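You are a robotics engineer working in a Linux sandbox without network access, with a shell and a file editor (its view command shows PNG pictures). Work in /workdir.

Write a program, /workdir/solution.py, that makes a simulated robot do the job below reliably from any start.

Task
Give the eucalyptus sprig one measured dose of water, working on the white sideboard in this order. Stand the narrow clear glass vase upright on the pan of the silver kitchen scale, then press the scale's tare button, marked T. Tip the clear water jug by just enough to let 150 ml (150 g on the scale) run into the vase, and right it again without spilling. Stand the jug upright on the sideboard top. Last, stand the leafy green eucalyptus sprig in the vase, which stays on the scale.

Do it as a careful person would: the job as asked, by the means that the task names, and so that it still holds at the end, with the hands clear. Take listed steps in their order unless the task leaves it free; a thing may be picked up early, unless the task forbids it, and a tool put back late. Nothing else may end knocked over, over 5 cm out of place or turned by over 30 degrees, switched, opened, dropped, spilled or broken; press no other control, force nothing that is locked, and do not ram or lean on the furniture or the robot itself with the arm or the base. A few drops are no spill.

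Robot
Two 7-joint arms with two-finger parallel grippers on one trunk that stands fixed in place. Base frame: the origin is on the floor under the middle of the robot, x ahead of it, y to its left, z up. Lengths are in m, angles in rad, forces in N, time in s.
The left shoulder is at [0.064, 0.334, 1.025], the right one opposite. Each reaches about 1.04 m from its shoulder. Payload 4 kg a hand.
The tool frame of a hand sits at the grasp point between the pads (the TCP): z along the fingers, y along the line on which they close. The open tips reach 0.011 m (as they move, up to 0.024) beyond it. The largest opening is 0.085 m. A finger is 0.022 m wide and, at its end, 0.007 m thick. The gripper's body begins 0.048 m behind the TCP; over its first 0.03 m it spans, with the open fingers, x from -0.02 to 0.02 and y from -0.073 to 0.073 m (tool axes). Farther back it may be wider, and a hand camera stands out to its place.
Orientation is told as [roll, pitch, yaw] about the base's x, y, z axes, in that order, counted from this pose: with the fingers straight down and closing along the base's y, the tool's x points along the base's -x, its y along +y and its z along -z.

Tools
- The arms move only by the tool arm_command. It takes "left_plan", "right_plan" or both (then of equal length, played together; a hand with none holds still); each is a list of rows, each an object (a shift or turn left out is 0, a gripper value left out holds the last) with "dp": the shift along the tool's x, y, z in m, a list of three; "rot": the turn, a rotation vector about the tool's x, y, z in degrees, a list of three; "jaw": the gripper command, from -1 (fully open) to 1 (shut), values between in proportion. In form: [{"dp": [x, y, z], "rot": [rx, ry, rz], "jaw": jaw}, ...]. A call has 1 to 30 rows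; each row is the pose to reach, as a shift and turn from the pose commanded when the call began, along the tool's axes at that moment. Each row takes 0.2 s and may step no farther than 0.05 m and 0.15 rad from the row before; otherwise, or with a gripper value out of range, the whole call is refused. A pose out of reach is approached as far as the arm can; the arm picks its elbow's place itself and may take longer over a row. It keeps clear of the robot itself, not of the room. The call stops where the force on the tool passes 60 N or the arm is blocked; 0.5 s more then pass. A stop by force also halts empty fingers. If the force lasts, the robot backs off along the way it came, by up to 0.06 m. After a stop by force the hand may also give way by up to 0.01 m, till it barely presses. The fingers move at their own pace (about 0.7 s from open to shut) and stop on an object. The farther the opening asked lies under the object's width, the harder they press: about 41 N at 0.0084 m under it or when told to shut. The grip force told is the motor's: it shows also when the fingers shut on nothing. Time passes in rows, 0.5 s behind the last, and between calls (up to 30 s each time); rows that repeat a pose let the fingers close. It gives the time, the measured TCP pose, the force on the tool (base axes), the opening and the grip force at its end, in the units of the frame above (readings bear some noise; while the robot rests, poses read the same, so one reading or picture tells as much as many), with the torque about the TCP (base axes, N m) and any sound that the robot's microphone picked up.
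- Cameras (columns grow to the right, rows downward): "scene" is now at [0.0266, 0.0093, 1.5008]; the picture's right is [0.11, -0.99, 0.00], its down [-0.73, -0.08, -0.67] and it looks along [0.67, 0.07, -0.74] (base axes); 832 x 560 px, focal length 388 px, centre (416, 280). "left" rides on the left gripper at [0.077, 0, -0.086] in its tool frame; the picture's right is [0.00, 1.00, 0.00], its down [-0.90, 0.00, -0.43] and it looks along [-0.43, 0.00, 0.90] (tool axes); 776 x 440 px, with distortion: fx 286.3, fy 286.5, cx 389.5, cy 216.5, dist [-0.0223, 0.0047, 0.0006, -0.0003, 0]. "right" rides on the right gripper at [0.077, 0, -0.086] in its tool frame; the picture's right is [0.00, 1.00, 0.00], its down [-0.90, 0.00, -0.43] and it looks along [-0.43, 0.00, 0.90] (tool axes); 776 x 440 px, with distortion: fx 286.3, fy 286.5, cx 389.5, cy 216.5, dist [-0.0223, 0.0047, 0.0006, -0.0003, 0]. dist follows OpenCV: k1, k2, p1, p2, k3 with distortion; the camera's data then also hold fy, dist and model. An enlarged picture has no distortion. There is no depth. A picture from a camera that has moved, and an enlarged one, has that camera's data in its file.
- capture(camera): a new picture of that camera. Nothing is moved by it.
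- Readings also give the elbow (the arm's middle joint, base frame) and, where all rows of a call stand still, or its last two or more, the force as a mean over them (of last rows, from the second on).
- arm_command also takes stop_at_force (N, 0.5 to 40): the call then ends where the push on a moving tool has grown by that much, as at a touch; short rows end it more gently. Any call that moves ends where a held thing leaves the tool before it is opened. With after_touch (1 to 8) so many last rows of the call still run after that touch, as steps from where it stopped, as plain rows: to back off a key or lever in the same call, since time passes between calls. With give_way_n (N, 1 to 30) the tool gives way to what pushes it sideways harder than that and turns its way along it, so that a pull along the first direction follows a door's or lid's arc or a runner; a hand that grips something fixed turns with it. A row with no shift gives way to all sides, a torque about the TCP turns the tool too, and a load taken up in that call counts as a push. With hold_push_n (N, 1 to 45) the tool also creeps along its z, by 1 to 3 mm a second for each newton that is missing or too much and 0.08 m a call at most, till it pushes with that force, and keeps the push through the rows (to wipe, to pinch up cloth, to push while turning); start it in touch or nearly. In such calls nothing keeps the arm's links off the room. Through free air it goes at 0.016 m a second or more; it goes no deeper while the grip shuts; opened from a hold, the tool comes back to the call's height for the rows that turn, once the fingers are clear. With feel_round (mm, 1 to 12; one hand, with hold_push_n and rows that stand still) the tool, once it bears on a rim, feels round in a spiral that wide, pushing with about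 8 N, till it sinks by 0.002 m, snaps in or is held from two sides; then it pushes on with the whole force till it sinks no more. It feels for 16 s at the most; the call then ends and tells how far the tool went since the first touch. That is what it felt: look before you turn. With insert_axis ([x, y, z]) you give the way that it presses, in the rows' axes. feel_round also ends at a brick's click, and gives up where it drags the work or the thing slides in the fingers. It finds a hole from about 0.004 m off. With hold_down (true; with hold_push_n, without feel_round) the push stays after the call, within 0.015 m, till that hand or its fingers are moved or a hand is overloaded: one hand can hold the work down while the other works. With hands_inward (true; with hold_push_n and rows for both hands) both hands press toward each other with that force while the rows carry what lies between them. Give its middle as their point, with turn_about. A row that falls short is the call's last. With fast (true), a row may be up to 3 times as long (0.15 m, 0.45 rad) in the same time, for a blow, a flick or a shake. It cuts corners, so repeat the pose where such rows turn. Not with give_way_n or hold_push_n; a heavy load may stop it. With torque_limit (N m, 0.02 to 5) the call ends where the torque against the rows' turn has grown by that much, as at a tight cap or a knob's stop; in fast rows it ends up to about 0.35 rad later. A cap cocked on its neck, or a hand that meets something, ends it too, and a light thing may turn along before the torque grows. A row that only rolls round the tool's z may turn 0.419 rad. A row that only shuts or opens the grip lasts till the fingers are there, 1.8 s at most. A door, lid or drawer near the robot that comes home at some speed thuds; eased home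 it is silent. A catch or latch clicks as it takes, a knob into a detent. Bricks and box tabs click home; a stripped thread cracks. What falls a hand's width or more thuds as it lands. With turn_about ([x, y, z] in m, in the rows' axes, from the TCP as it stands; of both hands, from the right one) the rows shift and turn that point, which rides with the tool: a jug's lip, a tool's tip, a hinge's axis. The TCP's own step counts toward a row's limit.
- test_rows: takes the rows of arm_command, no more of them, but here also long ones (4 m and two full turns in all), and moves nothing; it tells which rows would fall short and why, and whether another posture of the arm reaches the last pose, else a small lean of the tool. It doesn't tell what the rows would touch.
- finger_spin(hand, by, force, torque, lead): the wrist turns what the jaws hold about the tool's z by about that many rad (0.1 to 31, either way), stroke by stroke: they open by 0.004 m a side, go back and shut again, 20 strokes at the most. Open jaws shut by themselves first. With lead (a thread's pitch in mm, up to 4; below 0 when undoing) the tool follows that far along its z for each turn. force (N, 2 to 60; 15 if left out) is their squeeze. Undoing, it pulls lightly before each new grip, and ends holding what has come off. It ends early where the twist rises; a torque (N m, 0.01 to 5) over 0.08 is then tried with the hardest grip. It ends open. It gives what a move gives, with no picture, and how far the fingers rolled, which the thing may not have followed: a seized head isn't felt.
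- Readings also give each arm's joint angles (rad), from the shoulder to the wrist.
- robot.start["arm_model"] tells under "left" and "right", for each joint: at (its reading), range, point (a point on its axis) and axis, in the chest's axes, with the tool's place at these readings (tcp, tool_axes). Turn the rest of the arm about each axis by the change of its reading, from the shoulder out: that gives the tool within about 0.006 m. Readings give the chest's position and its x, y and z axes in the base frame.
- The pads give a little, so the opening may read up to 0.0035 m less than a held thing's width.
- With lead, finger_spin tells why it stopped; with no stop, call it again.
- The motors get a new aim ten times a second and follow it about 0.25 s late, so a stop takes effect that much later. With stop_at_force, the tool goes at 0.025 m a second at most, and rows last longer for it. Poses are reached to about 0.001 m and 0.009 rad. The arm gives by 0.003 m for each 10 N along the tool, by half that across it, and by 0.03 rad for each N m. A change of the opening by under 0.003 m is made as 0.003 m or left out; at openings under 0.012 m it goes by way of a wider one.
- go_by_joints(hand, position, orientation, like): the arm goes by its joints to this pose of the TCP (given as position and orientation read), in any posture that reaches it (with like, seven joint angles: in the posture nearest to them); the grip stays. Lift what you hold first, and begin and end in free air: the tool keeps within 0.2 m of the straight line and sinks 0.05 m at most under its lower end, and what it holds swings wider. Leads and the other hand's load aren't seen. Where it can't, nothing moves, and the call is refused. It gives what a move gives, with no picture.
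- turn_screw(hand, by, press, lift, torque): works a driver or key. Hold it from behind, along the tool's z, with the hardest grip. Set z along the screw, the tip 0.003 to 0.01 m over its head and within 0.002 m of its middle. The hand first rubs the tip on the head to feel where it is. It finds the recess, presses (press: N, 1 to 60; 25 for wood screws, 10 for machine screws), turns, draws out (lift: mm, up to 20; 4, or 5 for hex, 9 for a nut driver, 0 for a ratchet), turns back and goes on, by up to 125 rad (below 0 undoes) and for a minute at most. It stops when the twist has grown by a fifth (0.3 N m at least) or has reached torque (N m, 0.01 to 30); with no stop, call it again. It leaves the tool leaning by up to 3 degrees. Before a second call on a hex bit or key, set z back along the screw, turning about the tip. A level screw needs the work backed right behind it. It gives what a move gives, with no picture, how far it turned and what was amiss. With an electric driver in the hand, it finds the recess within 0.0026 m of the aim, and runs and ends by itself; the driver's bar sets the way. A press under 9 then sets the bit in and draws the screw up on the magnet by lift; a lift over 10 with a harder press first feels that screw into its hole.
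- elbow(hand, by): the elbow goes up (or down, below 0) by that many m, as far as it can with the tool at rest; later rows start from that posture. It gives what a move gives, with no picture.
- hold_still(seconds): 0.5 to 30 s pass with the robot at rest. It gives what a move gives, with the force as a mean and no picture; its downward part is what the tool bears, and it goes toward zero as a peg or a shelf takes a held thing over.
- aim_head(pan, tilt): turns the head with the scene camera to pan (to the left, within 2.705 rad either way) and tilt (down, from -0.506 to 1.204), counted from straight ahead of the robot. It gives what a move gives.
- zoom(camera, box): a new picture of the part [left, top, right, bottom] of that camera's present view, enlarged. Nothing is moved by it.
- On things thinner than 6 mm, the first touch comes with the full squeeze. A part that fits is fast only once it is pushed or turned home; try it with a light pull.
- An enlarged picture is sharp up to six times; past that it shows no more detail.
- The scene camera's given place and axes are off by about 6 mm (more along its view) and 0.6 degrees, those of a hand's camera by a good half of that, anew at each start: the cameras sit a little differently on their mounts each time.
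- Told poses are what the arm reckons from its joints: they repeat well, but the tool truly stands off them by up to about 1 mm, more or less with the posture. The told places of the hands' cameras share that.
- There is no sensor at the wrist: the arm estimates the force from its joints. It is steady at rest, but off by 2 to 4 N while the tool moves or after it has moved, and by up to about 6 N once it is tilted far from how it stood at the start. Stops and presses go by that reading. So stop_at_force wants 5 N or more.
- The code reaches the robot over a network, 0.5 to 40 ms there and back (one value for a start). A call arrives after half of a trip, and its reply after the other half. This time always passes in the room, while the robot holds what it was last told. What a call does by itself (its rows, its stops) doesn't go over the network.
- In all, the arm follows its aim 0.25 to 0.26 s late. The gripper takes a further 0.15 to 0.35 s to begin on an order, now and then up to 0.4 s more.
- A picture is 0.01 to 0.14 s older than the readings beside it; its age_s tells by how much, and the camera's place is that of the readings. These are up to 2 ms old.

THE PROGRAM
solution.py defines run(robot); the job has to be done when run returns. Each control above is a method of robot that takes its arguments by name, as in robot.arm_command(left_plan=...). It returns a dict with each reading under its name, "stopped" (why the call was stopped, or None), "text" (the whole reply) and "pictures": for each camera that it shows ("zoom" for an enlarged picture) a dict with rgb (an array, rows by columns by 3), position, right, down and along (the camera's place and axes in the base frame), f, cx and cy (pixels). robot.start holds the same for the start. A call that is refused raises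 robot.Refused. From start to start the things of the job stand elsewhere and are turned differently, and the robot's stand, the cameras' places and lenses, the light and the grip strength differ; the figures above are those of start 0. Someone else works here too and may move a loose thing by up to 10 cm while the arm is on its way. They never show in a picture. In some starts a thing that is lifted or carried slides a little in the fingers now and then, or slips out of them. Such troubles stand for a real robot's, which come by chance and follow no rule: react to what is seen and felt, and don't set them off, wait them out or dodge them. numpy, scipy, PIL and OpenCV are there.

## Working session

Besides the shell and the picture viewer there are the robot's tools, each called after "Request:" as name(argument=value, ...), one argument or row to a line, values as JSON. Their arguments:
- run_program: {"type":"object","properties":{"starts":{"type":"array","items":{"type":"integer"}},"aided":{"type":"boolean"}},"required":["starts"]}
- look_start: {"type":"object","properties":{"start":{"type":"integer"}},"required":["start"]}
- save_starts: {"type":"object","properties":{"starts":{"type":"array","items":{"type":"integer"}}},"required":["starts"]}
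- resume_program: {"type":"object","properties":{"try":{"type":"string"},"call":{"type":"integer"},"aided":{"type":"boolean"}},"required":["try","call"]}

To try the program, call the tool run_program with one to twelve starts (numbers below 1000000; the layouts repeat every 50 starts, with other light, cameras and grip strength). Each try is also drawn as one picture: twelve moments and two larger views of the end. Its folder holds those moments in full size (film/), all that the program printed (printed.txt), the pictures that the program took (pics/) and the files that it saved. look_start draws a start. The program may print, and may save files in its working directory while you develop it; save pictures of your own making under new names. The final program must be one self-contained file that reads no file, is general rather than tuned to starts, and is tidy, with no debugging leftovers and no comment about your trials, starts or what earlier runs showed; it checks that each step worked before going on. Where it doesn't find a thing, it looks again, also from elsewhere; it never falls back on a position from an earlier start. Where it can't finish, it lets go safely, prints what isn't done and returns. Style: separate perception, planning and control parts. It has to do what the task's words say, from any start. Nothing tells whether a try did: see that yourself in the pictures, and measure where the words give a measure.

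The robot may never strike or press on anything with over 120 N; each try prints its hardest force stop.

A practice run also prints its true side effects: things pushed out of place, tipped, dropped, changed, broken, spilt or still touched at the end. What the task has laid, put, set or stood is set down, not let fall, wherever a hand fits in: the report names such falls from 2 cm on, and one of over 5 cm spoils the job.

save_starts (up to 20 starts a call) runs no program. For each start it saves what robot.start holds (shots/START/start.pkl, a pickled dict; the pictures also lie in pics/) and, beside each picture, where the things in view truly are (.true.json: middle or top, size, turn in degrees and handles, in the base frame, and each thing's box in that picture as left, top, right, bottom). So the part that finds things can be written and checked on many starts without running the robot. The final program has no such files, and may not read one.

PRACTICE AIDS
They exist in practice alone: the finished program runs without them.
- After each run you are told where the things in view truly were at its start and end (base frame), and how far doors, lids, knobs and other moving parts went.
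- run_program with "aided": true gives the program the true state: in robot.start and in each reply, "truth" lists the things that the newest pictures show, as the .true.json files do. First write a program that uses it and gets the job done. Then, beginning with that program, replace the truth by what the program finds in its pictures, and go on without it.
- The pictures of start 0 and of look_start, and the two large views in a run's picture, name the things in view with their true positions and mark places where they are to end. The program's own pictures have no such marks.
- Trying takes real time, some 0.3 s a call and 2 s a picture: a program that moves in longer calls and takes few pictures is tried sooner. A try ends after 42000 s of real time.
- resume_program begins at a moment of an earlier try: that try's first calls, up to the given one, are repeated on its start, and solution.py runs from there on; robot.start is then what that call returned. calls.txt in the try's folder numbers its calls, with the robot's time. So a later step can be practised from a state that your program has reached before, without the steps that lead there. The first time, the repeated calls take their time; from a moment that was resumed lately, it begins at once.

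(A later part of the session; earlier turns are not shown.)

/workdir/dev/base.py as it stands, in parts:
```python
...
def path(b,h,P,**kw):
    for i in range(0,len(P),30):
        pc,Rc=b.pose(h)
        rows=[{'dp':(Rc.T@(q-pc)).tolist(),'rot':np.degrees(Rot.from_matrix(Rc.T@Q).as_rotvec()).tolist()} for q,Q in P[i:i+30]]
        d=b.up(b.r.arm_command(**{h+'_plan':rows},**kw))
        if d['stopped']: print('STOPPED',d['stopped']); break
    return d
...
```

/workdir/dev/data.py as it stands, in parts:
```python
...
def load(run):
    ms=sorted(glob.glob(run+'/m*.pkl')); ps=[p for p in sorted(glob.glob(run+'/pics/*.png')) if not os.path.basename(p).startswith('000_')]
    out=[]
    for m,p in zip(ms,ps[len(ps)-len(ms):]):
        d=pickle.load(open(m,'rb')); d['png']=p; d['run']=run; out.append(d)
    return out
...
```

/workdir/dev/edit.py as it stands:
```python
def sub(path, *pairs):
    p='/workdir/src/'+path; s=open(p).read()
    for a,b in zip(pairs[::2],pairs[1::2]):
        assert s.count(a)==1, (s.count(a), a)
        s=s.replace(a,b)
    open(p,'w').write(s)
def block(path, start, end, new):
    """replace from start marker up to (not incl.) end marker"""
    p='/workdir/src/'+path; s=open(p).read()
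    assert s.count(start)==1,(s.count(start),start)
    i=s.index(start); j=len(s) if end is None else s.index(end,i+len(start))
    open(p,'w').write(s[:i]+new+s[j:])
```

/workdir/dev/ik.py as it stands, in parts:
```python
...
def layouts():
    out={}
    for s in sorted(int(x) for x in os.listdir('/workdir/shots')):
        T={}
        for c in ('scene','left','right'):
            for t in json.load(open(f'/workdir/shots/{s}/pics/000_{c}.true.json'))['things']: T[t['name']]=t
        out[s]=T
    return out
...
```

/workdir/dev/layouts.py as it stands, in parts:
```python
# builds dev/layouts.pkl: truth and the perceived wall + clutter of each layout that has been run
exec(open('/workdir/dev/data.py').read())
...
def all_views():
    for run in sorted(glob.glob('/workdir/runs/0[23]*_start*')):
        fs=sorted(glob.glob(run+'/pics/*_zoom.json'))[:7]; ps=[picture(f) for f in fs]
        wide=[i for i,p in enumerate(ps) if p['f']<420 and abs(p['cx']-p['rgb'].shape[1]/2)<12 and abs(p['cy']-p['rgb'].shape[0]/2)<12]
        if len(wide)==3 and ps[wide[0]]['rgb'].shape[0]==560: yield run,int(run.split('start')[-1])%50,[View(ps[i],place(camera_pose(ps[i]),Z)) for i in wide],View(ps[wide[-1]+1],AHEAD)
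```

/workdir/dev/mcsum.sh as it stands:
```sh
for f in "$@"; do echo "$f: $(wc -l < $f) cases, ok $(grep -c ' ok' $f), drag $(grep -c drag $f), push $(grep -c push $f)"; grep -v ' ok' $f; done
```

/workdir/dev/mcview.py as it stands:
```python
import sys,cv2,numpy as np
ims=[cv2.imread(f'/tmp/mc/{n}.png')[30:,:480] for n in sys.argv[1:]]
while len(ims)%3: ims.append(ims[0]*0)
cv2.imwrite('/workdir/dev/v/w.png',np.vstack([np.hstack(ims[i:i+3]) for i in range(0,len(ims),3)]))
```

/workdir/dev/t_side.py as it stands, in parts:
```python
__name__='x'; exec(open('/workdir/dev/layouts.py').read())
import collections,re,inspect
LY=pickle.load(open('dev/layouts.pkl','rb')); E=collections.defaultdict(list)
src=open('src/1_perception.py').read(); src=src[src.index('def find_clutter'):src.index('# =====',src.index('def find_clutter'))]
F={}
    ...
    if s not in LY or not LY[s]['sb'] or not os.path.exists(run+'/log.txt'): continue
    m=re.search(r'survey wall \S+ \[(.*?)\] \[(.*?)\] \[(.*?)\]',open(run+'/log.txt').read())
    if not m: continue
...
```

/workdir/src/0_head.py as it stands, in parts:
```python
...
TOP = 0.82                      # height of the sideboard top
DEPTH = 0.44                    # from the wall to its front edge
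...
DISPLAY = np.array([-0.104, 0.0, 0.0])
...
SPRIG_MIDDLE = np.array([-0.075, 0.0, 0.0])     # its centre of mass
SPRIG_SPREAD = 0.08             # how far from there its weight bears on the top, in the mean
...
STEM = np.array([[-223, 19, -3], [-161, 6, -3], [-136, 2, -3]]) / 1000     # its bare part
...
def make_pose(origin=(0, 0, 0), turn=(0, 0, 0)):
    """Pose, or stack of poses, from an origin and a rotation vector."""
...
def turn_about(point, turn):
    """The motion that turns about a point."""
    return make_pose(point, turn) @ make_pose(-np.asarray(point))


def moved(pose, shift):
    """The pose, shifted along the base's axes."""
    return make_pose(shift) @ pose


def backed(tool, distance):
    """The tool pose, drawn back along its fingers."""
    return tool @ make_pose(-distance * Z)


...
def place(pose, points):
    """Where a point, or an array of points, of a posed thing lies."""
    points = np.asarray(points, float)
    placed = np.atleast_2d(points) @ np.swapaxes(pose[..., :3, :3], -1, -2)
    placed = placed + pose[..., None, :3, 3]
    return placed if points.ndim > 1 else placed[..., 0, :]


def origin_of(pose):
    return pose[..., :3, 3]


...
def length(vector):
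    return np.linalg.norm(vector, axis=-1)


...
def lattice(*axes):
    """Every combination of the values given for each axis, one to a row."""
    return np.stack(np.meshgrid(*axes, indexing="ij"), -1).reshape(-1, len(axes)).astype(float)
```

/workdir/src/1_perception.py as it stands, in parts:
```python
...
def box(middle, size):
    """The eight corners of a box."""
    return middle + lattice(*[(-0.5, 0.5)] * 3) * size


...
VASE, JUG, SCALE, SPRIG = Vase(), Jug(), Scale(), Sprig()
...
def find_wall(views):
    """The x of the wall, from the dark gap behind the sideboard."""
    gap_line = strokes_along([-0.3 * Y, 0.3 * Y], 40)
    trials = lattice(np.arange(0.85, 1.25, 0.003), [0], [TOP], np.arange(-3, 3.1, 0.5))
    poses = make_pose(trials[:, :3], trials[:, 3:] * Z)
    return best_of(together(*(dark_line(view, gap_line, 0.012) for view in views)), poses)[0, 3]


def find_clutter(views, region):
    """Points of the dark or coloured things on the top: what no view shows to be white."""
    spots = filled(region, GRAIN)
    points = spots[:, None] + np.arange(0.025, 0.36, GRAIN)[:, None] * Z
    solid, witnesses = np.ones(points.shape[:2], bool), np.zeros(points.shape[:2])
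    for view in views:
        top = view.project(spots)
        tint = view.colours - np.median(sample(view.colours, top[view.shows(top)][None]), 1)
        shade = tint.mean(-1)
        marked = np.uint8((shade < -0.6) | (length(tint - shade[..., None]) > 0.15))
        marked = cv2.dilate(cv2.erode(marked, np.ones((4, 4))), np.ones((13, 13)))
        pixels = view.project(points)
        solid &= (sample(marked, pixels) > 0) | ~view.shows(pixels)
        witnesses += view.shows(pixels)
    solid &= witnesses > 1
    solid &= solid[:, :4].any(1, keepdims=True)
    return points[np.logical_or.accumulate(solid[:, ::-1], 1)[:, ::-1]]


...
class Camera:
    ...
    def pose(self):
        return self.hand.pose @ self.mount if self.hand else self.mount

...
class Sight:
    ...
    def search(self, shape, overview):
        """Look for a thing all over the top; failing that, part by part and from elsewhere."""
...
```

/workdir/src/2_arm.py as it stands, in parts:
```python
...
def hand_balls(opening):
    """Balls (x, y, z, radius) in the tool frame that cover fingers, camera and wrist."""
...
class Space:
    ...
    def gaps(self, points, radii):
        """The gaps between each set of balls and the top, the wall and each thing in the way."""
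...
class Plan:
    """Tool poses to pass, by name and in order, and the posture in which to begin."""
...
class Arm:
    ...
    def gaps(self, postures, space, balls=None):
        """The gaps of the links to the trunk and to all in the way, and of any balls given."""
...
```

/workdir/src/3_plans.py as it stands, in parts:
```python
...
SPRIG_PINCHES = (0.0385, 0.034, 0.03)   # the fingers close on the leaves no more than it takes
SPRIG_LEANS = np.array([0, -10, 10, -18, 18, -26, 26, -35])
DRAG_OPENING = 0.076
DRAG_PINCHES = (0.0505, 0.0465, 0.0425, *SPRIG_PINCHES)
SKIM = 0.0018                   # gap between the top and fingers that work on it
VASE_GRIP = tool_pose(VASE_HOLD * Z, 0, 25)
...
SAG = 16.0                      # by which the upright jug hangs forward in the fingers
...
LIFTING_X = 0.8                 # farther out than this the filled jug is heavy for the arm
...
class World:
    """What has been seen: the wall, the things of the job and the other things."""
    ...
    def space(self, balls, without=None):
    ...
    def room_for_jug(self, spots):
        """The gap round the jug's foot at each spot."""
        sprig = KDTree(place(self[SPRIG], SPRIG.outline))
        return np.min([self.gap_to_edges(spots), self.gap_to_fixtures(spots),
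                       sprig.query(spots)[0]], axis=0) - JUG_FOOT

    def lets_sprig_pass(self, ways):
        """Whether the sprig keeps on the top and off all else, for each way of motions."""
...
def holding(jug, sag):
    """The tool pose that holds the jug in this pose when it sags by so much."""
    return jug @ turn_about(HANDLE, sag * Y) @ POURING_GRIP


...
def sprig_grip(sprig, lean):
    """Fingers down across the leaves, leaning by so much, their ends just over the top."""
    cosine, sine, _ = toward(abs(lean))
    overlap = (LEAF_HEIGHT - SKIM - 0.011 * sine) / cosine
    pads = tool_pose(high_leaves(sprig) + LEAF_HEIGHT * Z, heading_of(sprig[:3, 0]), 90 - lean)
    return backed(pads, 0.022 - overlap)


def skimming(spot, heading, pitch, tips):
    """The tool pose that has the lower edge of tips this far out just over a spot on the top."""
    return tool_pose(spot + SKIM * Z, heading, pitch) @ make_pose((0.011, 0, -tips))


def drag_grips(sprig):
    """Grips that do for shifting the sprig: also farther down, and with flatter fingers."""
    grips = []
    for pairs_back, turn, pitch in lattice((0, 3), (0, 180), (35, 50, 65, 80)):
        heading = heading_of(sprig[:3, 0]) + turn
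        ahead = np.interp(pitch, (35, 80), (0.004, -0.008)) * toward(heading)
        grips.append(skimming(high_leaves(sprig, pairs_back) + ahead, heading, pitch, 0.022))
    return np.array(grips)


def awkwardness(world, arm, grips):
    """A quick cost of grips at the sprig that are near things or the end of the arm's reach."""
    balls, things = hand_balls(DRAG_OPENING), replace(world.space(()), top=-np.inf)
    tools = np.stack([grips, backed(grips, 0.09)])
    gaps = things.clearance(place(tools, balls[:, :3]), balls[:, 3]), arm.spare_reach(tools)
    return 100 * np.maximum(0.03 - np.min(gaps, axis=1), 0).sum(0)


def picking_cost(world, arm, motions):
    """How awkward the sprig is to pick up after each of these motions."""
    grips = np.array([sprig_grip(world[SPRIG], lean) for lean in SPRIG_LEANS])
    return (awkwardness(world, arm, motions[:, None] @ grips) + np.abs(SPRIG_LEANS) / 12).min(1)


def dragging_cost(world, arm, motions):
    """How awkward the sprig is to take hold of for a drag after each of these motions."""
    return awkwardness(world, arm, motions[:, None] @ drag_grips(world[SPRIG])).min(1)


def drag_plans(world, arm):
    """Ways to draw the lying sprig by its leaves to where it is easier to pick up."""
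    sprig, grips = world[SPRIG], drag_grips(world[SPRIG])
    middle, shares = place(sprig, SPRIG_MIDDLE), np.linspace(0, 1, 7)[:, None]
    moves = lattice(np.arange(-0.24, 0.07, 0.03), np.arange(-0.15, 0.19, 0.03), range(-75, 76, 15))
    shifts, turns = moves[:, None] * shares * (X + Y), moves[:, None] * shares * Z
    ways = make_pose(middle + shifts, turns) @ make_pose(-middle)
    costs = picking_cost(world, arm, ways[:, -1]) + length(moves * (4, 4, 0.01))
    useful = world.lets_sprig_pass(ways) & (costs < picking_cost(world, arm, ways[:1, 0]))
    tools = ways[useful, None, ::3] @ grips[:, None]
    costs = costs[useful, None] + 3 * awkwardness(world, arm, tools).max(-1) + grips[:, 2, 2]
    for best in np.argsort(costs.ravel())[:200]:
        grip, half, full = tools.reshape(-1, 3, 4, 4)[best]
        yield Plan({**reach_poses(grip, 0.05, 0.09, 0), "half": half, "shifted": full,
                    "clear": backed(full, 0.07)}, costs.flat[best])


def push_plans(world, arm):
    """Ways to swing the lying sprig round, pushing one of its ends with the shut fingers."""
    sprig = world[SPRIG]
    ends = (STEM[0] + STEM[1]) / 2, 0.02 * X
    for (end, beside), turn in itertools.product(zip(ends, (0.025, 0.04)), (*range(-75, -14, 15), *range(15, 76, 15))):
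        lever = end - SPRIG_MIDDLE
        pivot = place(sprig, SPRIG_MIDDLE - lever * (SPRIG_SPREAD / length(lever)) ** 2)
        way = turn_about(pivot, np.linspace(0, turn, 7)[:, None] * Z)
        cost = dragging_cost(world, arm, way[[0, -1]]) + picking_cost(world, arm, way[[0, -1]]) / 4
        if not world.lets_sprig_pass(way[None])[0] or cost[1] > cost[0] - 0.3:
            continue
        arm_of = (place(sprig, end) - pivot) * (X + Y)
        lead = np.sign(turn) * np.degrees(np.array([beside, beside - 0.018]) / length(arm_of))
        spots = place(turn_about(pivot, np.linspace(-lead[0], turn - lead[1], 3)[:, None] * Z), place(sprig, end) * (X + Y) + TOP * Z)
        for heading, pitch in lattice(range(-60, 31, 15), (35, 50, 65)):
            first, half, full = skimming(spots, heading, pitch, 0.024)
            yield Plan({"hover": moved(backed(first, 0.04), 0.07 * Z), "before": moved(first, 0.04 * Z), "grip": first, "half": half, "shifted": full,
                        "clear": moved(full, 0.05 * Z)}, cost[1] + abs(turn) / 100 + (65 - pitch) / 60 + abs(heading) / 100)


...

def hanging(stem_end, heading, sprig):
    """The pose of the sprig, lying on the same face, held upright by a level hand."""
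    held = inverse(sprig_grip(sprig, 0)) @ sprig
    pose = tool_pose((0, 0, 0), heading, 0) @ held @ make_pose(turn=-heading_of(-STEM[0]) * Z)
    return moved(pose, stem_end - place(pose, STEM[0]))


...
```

```bash
cd /workdir && cat > /tmp/e.py <<'E'
exec(open('/workdir/dev/edit.py').read())
sub('3_plans.py','-26, 26, -35])','-26, 26])',
'return 100 * np.maximum(0.03 - np.min(gaps, axis=1), 0).sum(0)','return (np.maximum(3 - 100 * np.min(gaps, axis=1), 0) ** 2).sum(0)',
'3 * awkwardness(world, arm, tools)','awkwardness(world, arm, tools)')
block('3_plans.py','def push_plans(world, arm):','def hanging','''def swings(world):
    """How the lying sprig can swing round when an end is pushed: that end, pivot and turn."""
    sprig = world[SPRIG]
    for end in (STEM[0] + STEM[1]) / 2, 0.02 * X:
        lever = end - SPRIG_MIDDLE
        pivot = place(sprig, SPRIG_MIDDLE - lever * (SPRIG_SPREAD / length(lever)) ** 2)
        for turn in (-75, -60, -45, -30, -15, 15, 30, 45, 60, 75):
            if world.lets_sprig_pass(turn_about(pivot, SHARES * turn * Z)[None])[0]:
                yield end, pivot, turn


def push_plans(world, arm):
    """Ways to swing the lying sprig with the shut fingers to where it is easier to get at."""
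    for end, pivot, turn in swings(world):
        ends = turn_about(pivot, [0 * Z, turn * Z])
        now, then = np.sqrt(dragging_cost(world, arm, ends) + picking_cost(world, arm, ends) / 16)
        spot = place(world[SPRIG], end) * (X + Y) + TOP * Z
        leaves = 0.015 * (end[0] > 0)
        lead = np.sign(turn) * np.degrees((leaves + np.array([0.025, 0.007])) / length(spot - pivot))
        spots = place(turn_about(pivot, np.linspace(-lead[0], turn - lead[1], 3)[:, None] * Z), spot)
        for heading, pitch in lattice(range(-60, 31, 15), (35, 50, 65)) if then < now - 0.1 else ():
            first, half, full = skimming(spots, heading, pitch, 0.024)
            yield Plan({"hover": moved(backed(first, 0.04), 0.07 * Z), "before": moved(first, 0.04 * Z), "grip": first, "half": half, "shifted": full,
                        "clear": moved(full, 0.05 * Z)}, then + abs(turn) / 100 + (65 - pitch) / 60 + abs(heading) / 100)


def sprig_holds(world, arm):
    """Grips that get the sprig at once, by a drag, or after a push, and what each way costs."""
    drags = drag_grips(world[SPRIG])
    after_push = [turn_about(pivot, turn * Z) @ drags for _, pivot, turn in swings(world)]
    grips = np.vstack([[sprig_grip(world[SPRIG], lean) for lean in SPRIG_LEANS], drags, *after_push])
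    costs = np.r_[np.abs(SPRIG_LEANS) / 12, [5] * len(drags), [10] * (len(drags) * len(after_push))]
    usable = awkwardness(world, arm, grips) < 8
    return grips[usable], costs[usable]


def jug_rest_plans(world, arm, upright):
    """Ways to stand the held jug where it leaves the hand room at the sprig."""
    was = origin_of(world[JUG])
    grips, costs = sprig_holds(replace(world, poses={**world.poses, JUG: make_pose()}), arm)
    balls = hand_balls(DRAG_OPENING)
    hands = place(np.stack([grips, backed(grips, 0.09)]), balls[:, :3])
    spots = was + lattice(np.arange(-0.24, 0.13, 0.02), np.arange(-0.2, 0.31, 0.02), [0])
    for spot, room in zip(spots, world.room_for_jug(spots)):
        for yaw in (60, 78, 95, 112, 130) if room > 0.008 else ():
            jug = make_pose(spot, yaw * Z)
            free = World(world.wall, {JUG: jug}).space(()).gaps(hands, balls[:, 3])[..., 2:].min((0, 2))
            down = holding(jug, SAG)
            cost = (150 * max(0.03 - room, 0) + (costs + np.maximum(4 - 80 * free, 0) ** 2).min(initial=30) + abs(yaw - 90) / 60
                    + 5 * length(spot - was) + 30 * max(spot[0] - LIFTING_X, 0))
            yield Plan({"upright": upright, "over": moved(down, 0.045 * Z), "down": down,
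                        "clear": backed(down, 0.07)}, cost, ("over", "down"))


''')
sub('3_plans.py','SKIM = 0.0018 ','SHARES = np.linspace(0, 1, 7)[:, None]\nSKIM = 0.0018 ')
E
python3 /tmp/e.py; (python3 dev/mc_sprig.py random 'range(0,200)' > /tmp/a.txt 2>&1 & python3 dev/mc_sprig.py moved 'range(200,400)' > /tmp/b.txt 2>&1; wait); sh dev/mcsum.sh /tmp/a.txt /tmp/b.txt; python3 dev/mc_sprig.py orig 29,33
```

```text
/tmp/a.txt: 200 cases, ok 198, drag 29, push 15
106 L7 push:4.8/p50/t15 STUCK 2s
196 L32 push:5.9/p35/t30 STUCK 2s
/tmp/b.txt: 200 cases, ok 192, drag 43, push 37
214 L13 STUCK 1s
242 L7 STUCK 1s
253 L20 STUCK 1s
255 L23 push:6.6/p50/t30 STUCK 2s
267 L35 push:4.9/p50/t-30 push:5.0/p35/t-15 STUCK 2s
307 L2 push:7.6/p50/t-30 STUCK 2s
370 L36 push:6.2/p50/t-15 STUCK 2s
379 L8 push:5.0/p50/t15 STUCK 2s
29 L35 drag:5.4/p65/t-15 take10:1.4 ok 2s
33 L39 push:4.4/p50/t30 drag:2.9/p35/t0 take10:1.5 ok 3s
```

```bash
cd /workdir && python3 dev/mcview.py orig29 orig33 random106 random196 moved214 moved242 moved253 moved255 moved267 moved307 moved370 moved379
```

```text
(no output)
```

View /workdir/dev/v/w.png

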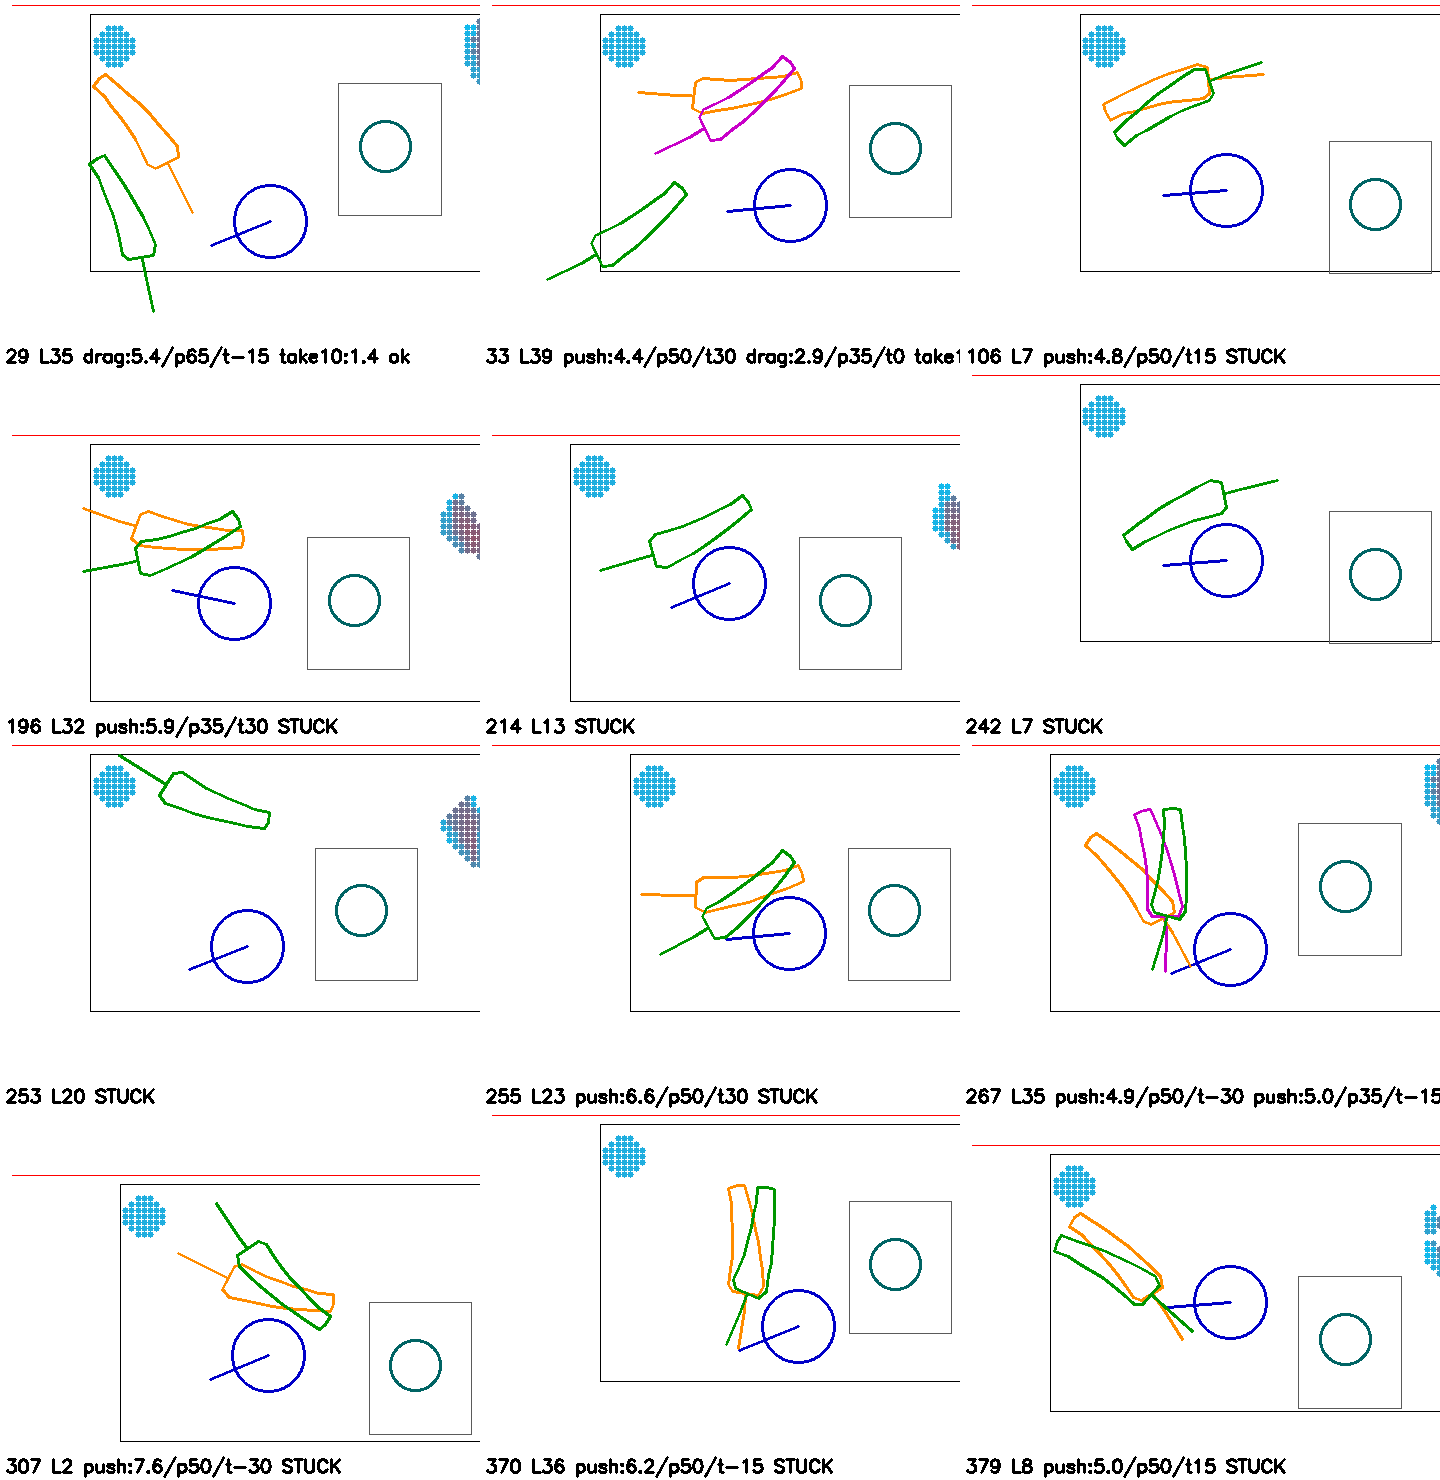

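```bash
cd /workdir && cat > /tmp/e.py <<'E'
exec(open('/workdir/dev/edit.py').read())
sub('3_plans.py','lattice((0, 3), (0, 180), (35, 50, 65, 80))','lattice((0, 3), (0, 180, -22, 22, 158, 202), (35, 50, 65, 80))')
E
python3 /tmp/e.py; (python3 dev/mc_sprig.py random 'range(0,200)' > /tmp/a.txt 2>&1 & python3 dev/mc_sprig.py moved 'range(200,400)' > /tmp/b.txt 2>&1; wait); sh dev/mcsum.sh /tmp/a.txt /tmp/b.txt; python3 dev/mc_sprig.py orig 29,33
```

```text
/tmp/a.txt: 200 cases, ok 200, drag 38, push 4
/tmp/b.txt: 200 cases, ok 195, drag 55, push 22
214 L13 push:5.2/p65/t-15 STUCK 2s
253 L20 STUCK 1s
255 L23 push:6.6/p50/t45 STUCK 2s
267 L35 STUCK 2s
376 L3 push:4.6/p50/t30 STUCK 2s
29 L35 drag:1.3/p50/t0 take10:1.5 ok 2s
33 L39 push:4.4/p50/t30 drag:3.2/p35/t15 take10:1.5 ok 5s
```

```bash
cd /workdir && cat > /tmp/t.py <<'E'
import glob,re
for run in sorted(glob.glob('runs/03[0-4]_start*')):
    try: L=open(run+'/log.txt').read()
    except FileNotFoundError: continue
    if '## stand_sprig' not in L: continue
    L=L[L.index('## stand_sprig'):]
    g=[(float(a),float(b)) for a,b in re.findall(r'w=(\S+) g=(\S+)',L) if float(b)>2]
    print(run[5:],g[:2],[m for m in re.findall(r'glance sprig (\w+) 0.02 (None|\[)',L)],re.findall(r'held sprig .*?r=(\S+).*inhand (\[.*?\])',L)[:1])
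E
python3 /tmp/t.py; sed -n '/^def high_leaves/,/^def hanging/p' src/3_plans.py | head -20
```

```text
032_start1 [(0.0371, 17.4), (0.0371, 17.7)] [('left', '[')] [('0.71', '[ 9. -0. 17.]')]
032_start15 [(0.0376, 4.8), (0.0376, 20.1)] [('left', 'None'), ('scene', '[')] [('0.73', '[-8. -0. 18.]')]
032_start22 [(0.0367, 18.6), (0.0367, 18.6)] [('left', '[')] [('0.72', '[-4. -0. 17.]')]
032_start26 [(0.0372, 18.4), (0.0372, 18.2)] [('left', 'None'), ('scene', '[')] [('0.72', '[-13.  -0.  17.]')]
032_start27 [(0.0372, 18.0), (0.0372, 18.8)] [('left', '[')] [('0.67', '[ 8. -0. 17.]')]
032_start28 [(0.0377, 5.0), (0.0377, 19.1)] [('left', '['), ('left', '[')] [('0.73', '[-8.  1. 21.]')]
032_start29 [(0.0376, 17.5), (0.0376, 16.9)] [('left', '[')] [('0.70', '[-9.  0. 20.]')]
032_start3 [(0.0371, 17.7), (0.0371, 17.5)] [('left', '[')] [('0.73', '[-1.  0. 17.]')]
033_start100 [(0.0368, 18.4), (0.0368, 18.1)] [('left', '[')] [('0.73', '[-7.  0. 17.]')]
033_start102 [(0.0372, 17.2), (0.0372, 15.9)] [('left', '[')] [('0.72', '[ 0.  0. 16.]')]
033_start104 [(0.0367, 16.8), (0.0371, 18.1)] [('left', '[')] [('0.76', '[ 4. -0. 16.]')]
033_start105 [(0.0371, 15.9), (0.0371, 16.6)] [('left', '[')] [('0.71', '[-6.  0. 17.]')]
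033_start107 [(0.0373, 5.3), (0.0367, 19.0)] [('left', '[')] [('0.72', '[-6. -0. 18.]')]
033_start108 [(0.0372, 17.5), (0.0372, 17.5)] [('left', '[')] [('0.72', '[-8.  1. 17.]')]
033_start109 [(0.0373, 17.9), (0.0373, 18.4)] [('left', '[')] [('0.71', '[-8.  0. 18.]')]
033_start110 [(0.0371, 18.4), (0.0371, 17.5)] [('left', '[')] [('0.72', '[ 1. -0. 17.]')]
033_start111 [(0.0372, 15.5), (0.0372, 15.9)] [('left', '[')] [('0.73', '[-7. -0. 18.]')]
033_start112 [(0.0375, 6.0), (0.0372, 20.8)] [('left', '[')] [('0.72', '[-6.  0. 17.]')]
033_start113 [(0.0372, 17.1), (0.0372, 17.1)] [('left', '[')] [('0.72', '[ 2. -0. 18.]')]
033_start116 [(0.0367, 19.8), (0.0367, 20.0)] [('left', '[')] [('0.73', '[ 3.  0. 17.]')]
def high_leaves(sprig, pairs_back=0):
    """The spot under a pair of leaves that stand high; face down, that is the next pair."""
    pairs_back += tilt_of(sprig) > 90
    return place(sprig, -pairs_back * LEAF_SPACING * X) * (X + Y) + TOP * Z


def sprig_grip(sprig, lean):
    """Fingers down across the leaves, leaning by so much, their ends just over the top."""
    cosine, sine, _ = toward(abs(lean))
    overlap = (LEAF_HEIGHT - SKIM - 0.011 * sine) / cosine
    pads = tool_pose(high_leaves(sprig) + LEAF_HEIGHT * Z, heading_of(sprig[:3, 0]), 90 - lean)
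    return backed(pads, 0.022 - overlap)


def skimming(spot, heading, pitch, tips):
    """The tool pose that has the lower edge of tips this far out just over a spot on the top."""
    return tool_pose(spot + SKIM * Z, heading, pitch) @ make_pose((0.011, 0, -tips))


def drag_grips(sprig):
```

```bash
cd /workdir && cat > /tmp/t.py <<'E'
__name__='x'; exec(open('/workdir/dev/layouts.py').read())
import collections,re
LY=pickle.load(open('dev/layouts.pkl','rb')); E=collections.defaultdict(list)
src=open('src/1_perception.py').read(); src=src[src.index('def find_clutter'):src.index('# =====',src.index('def find_clutter'))]
F={}
for sh,ti in ((-.6,.15),(-.6,.1),(-.6,.08)):
    g=dict(globals()); exec(src.replace('-0.6',str(sh)).replace('0.15',str(ti)),g); F[sh,ti]=g['find_clutter']
for run,s,views,over in all_views():
    if s not in LY or not LY[s]['sb'] or not os.path.exists(run+'/log.txt'): continue
    m=re.search(r'survey wall \S+ \[(.*?)\] \[(.*?)\] \[(.*?)\]',open(run+'/log.txt').read())
    if not m: continue
    sb=LY[s]['sb']
    for v,c in zip([*views,over],[*m.groups(),m.group(1)]): v.pose=v.pose@make_pose(np.array(c.split(),float)/1000)
    wall=find_wall(views); poses=LY[s]['poses']
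    known=np.vstack([origin_of(poses['vase']),origin_of(poses['jug']),place(poses['scale'],DISPLAY)]); sp=place(poses['sprig'],SPRIG.outline)
    for k,f in F.items():
        P=f(views,box((wall-DEPTH/2)*X+TOP*Z+(sb[1])*Y,(DEPTH-.02,1.3,0))); P=P[KDTree(known[:,:2]).query(P[:,:2])[0]>.075]
        for rad in (.075,.045):
            Q=P[KDTree(sp[:,:2]).query(P[:,:2])[0]>rad]
            t=(Q[:,1]>sb[1]+.45)&(Q[:,0]>sb[0]+.08); ph=(Q[:,1]>sb[1]+.12)&~t
            E[k,rad,'timer'].append(t.sum()); E[k,rad,'phantom'].append(ph.sum()); E[k,rad,'right'].append((Q[:,1]<sb[1]+.12).sum())
            if ph.any() and rad<.07: print(run[-12:],k,ph.sum(),(Q[ph].min(0)-sb).round(2),(Q[ph].max(0)-sb).round(2))
            if t.any() and rad<.07 and k[1]==.08: E['timer x'].append(1000*(Q[t,0].mean()-sb[0])); E['timer y'].append(1000*(Q[t,1].mean()-sb[1]))
for k,e in E.items(): print(k,len(e),np.percentile(e,[0,10,25,50,90,100]).round())
E
python3 /tmp/t.py
```

```text
/029_start22 (-0.6, 0.15) 4 [-0.21  0.46  0.03] [-0.21  0.46  0.06]
/029_start22 (-0.6, 0.1) 25 [-0.21  0.39  0.03] [-0.21  0.49  0.1 ]
/029_start22 (-0.6, 0.08) 42 [-0.21  0.39  0.03] [0.07 0.57 0.1 ]
/032_start22 (-0.6, 0.1) 29 [-0.21  0.45  0.03] [-0.21  0.49  0.1 ]
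/032_start22 (-0.6, 0.08) 37 [-0.21  0.39  0.03] [-0.21  0.49  0.1 ]
/032_start29 (-0.6, 0.08) 36 [0.06 0.55 0.03] [0.07 0.58 0.1 ]
033_start108 (-0.6, 0.08) 12 [0.08 0.54 0.03] [0.08 0.56 0.06]
033_start109 (-0.6, 0.1) 5 [-0.21  0.39  0.03] [-0.21  0.39  0.07]
033_start109 (-0.6, 0.08) 5 [-0.21  0.39  0.03] [-0.21  0.39  0.07]
034_start108 (-0.6, 0.08) 4 [0.08 0.54 0.03] [0.08 0.54 0.06]
034_start109 (-0.6, 0.1) 5 [-0.21  0.39  0.03] [-0.21  0.39  0.07]
034_start109 (-0.6, 0.08) 5 [-0.21  0.39  0.03] [-0.21  0.39  0.07]
/034_start22 (-0.6, 0.15) 13 [-0.21  0.41  0.03] [-0.21  0.46  0.07]
/034_start22 (-0.6, 0.1) 39 [-0.21  0.41  0.03] [-0.21  0.49  0.1 ]
/034_start22 (-0.6, 0.08) 48 [-0.21  0.41  0.03] [0.07 0.57 0.1 ]
/034_start26 (-0.6, 0.08) 5 [-0.17  0.54  0.03] [-0.17  0.54  0.07]
((-0.6, 0.15), 0.075, 'timer') 37 [0. 0. 0. 0. 0. 0.]
((-0.6, 0.15), 0.075, 'phantom') 37 [0. 0. 0. 0. 0. 0.]
((-0.6, 0.15), 0.075, 'right') 37 [30882. 31357. 31990. 33373. 34803. 36264.]
((-0.6, 0.15), 0.045, 'timer') 37 [0. 0. 0. 0. 0. 0.]
((-0.6, 0.15), 0.045, 'phantom') 37 [ 0.  0.  0.  0.  0. 13.]
((-0.6, 0.15), 0.045, 'right') 37 [30882. 31357. 31990. 33373. 34803. 36264.]
((-0.6, 0.1), 0.075, 'timer') 37 [0. 0. 0. 0. 0. 0.]
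((-0.6, 0.1), 0.075, 'phantom') 37 [0. 0. 0. 0. 0. 0.]
((-0.6, 0.1), 0.075, 'right') 37 [31282. 31656. 32761. 33850. 35275. 36532.]
((-0.6, 0.1), 0.045, 'timer') 37 [0. 0. 0. 0. 0. 0.]
((-0.6, 0.1), 0.045, 'phantom') 37 [ 0.  0.  0.  0.  5. 39.]
((-0.6, 0.1), 0.045, 'right') 37 [31282. 31656. 32761. 33850. 35275. 36532.]
((-0.6, 0.08), 0.075, 'timer') 37 [  0.   0.  74. 181. 261. 317.]
((-0.6, 0.08), 0.075, 'phantom') 37 [ 0.  0.  0.  0.  5. 12.]
((-0.6, 0.08), 0.075, 'right') 37 [31486. 31924. 33209. 34307. 35986. 36801.]
((-0.6, 0.08), 0.045, 'timer') 37 [  0.   0. 107. 229. 286. 317.]
((-0.6, 0.08), 0.045, 'phantom') 37 [ 0.  0.  0.  0. 22. 48.]
((-0.6, 0.08), 0.045, 'right') 37 [31486. 31924. 33209. 34307. 35986. 36801.]
timer x 29 [ 91. 114. 120. 153. 190. 197.]
timer y 29 [540. 550. 554. 559. 617. 625.]
```

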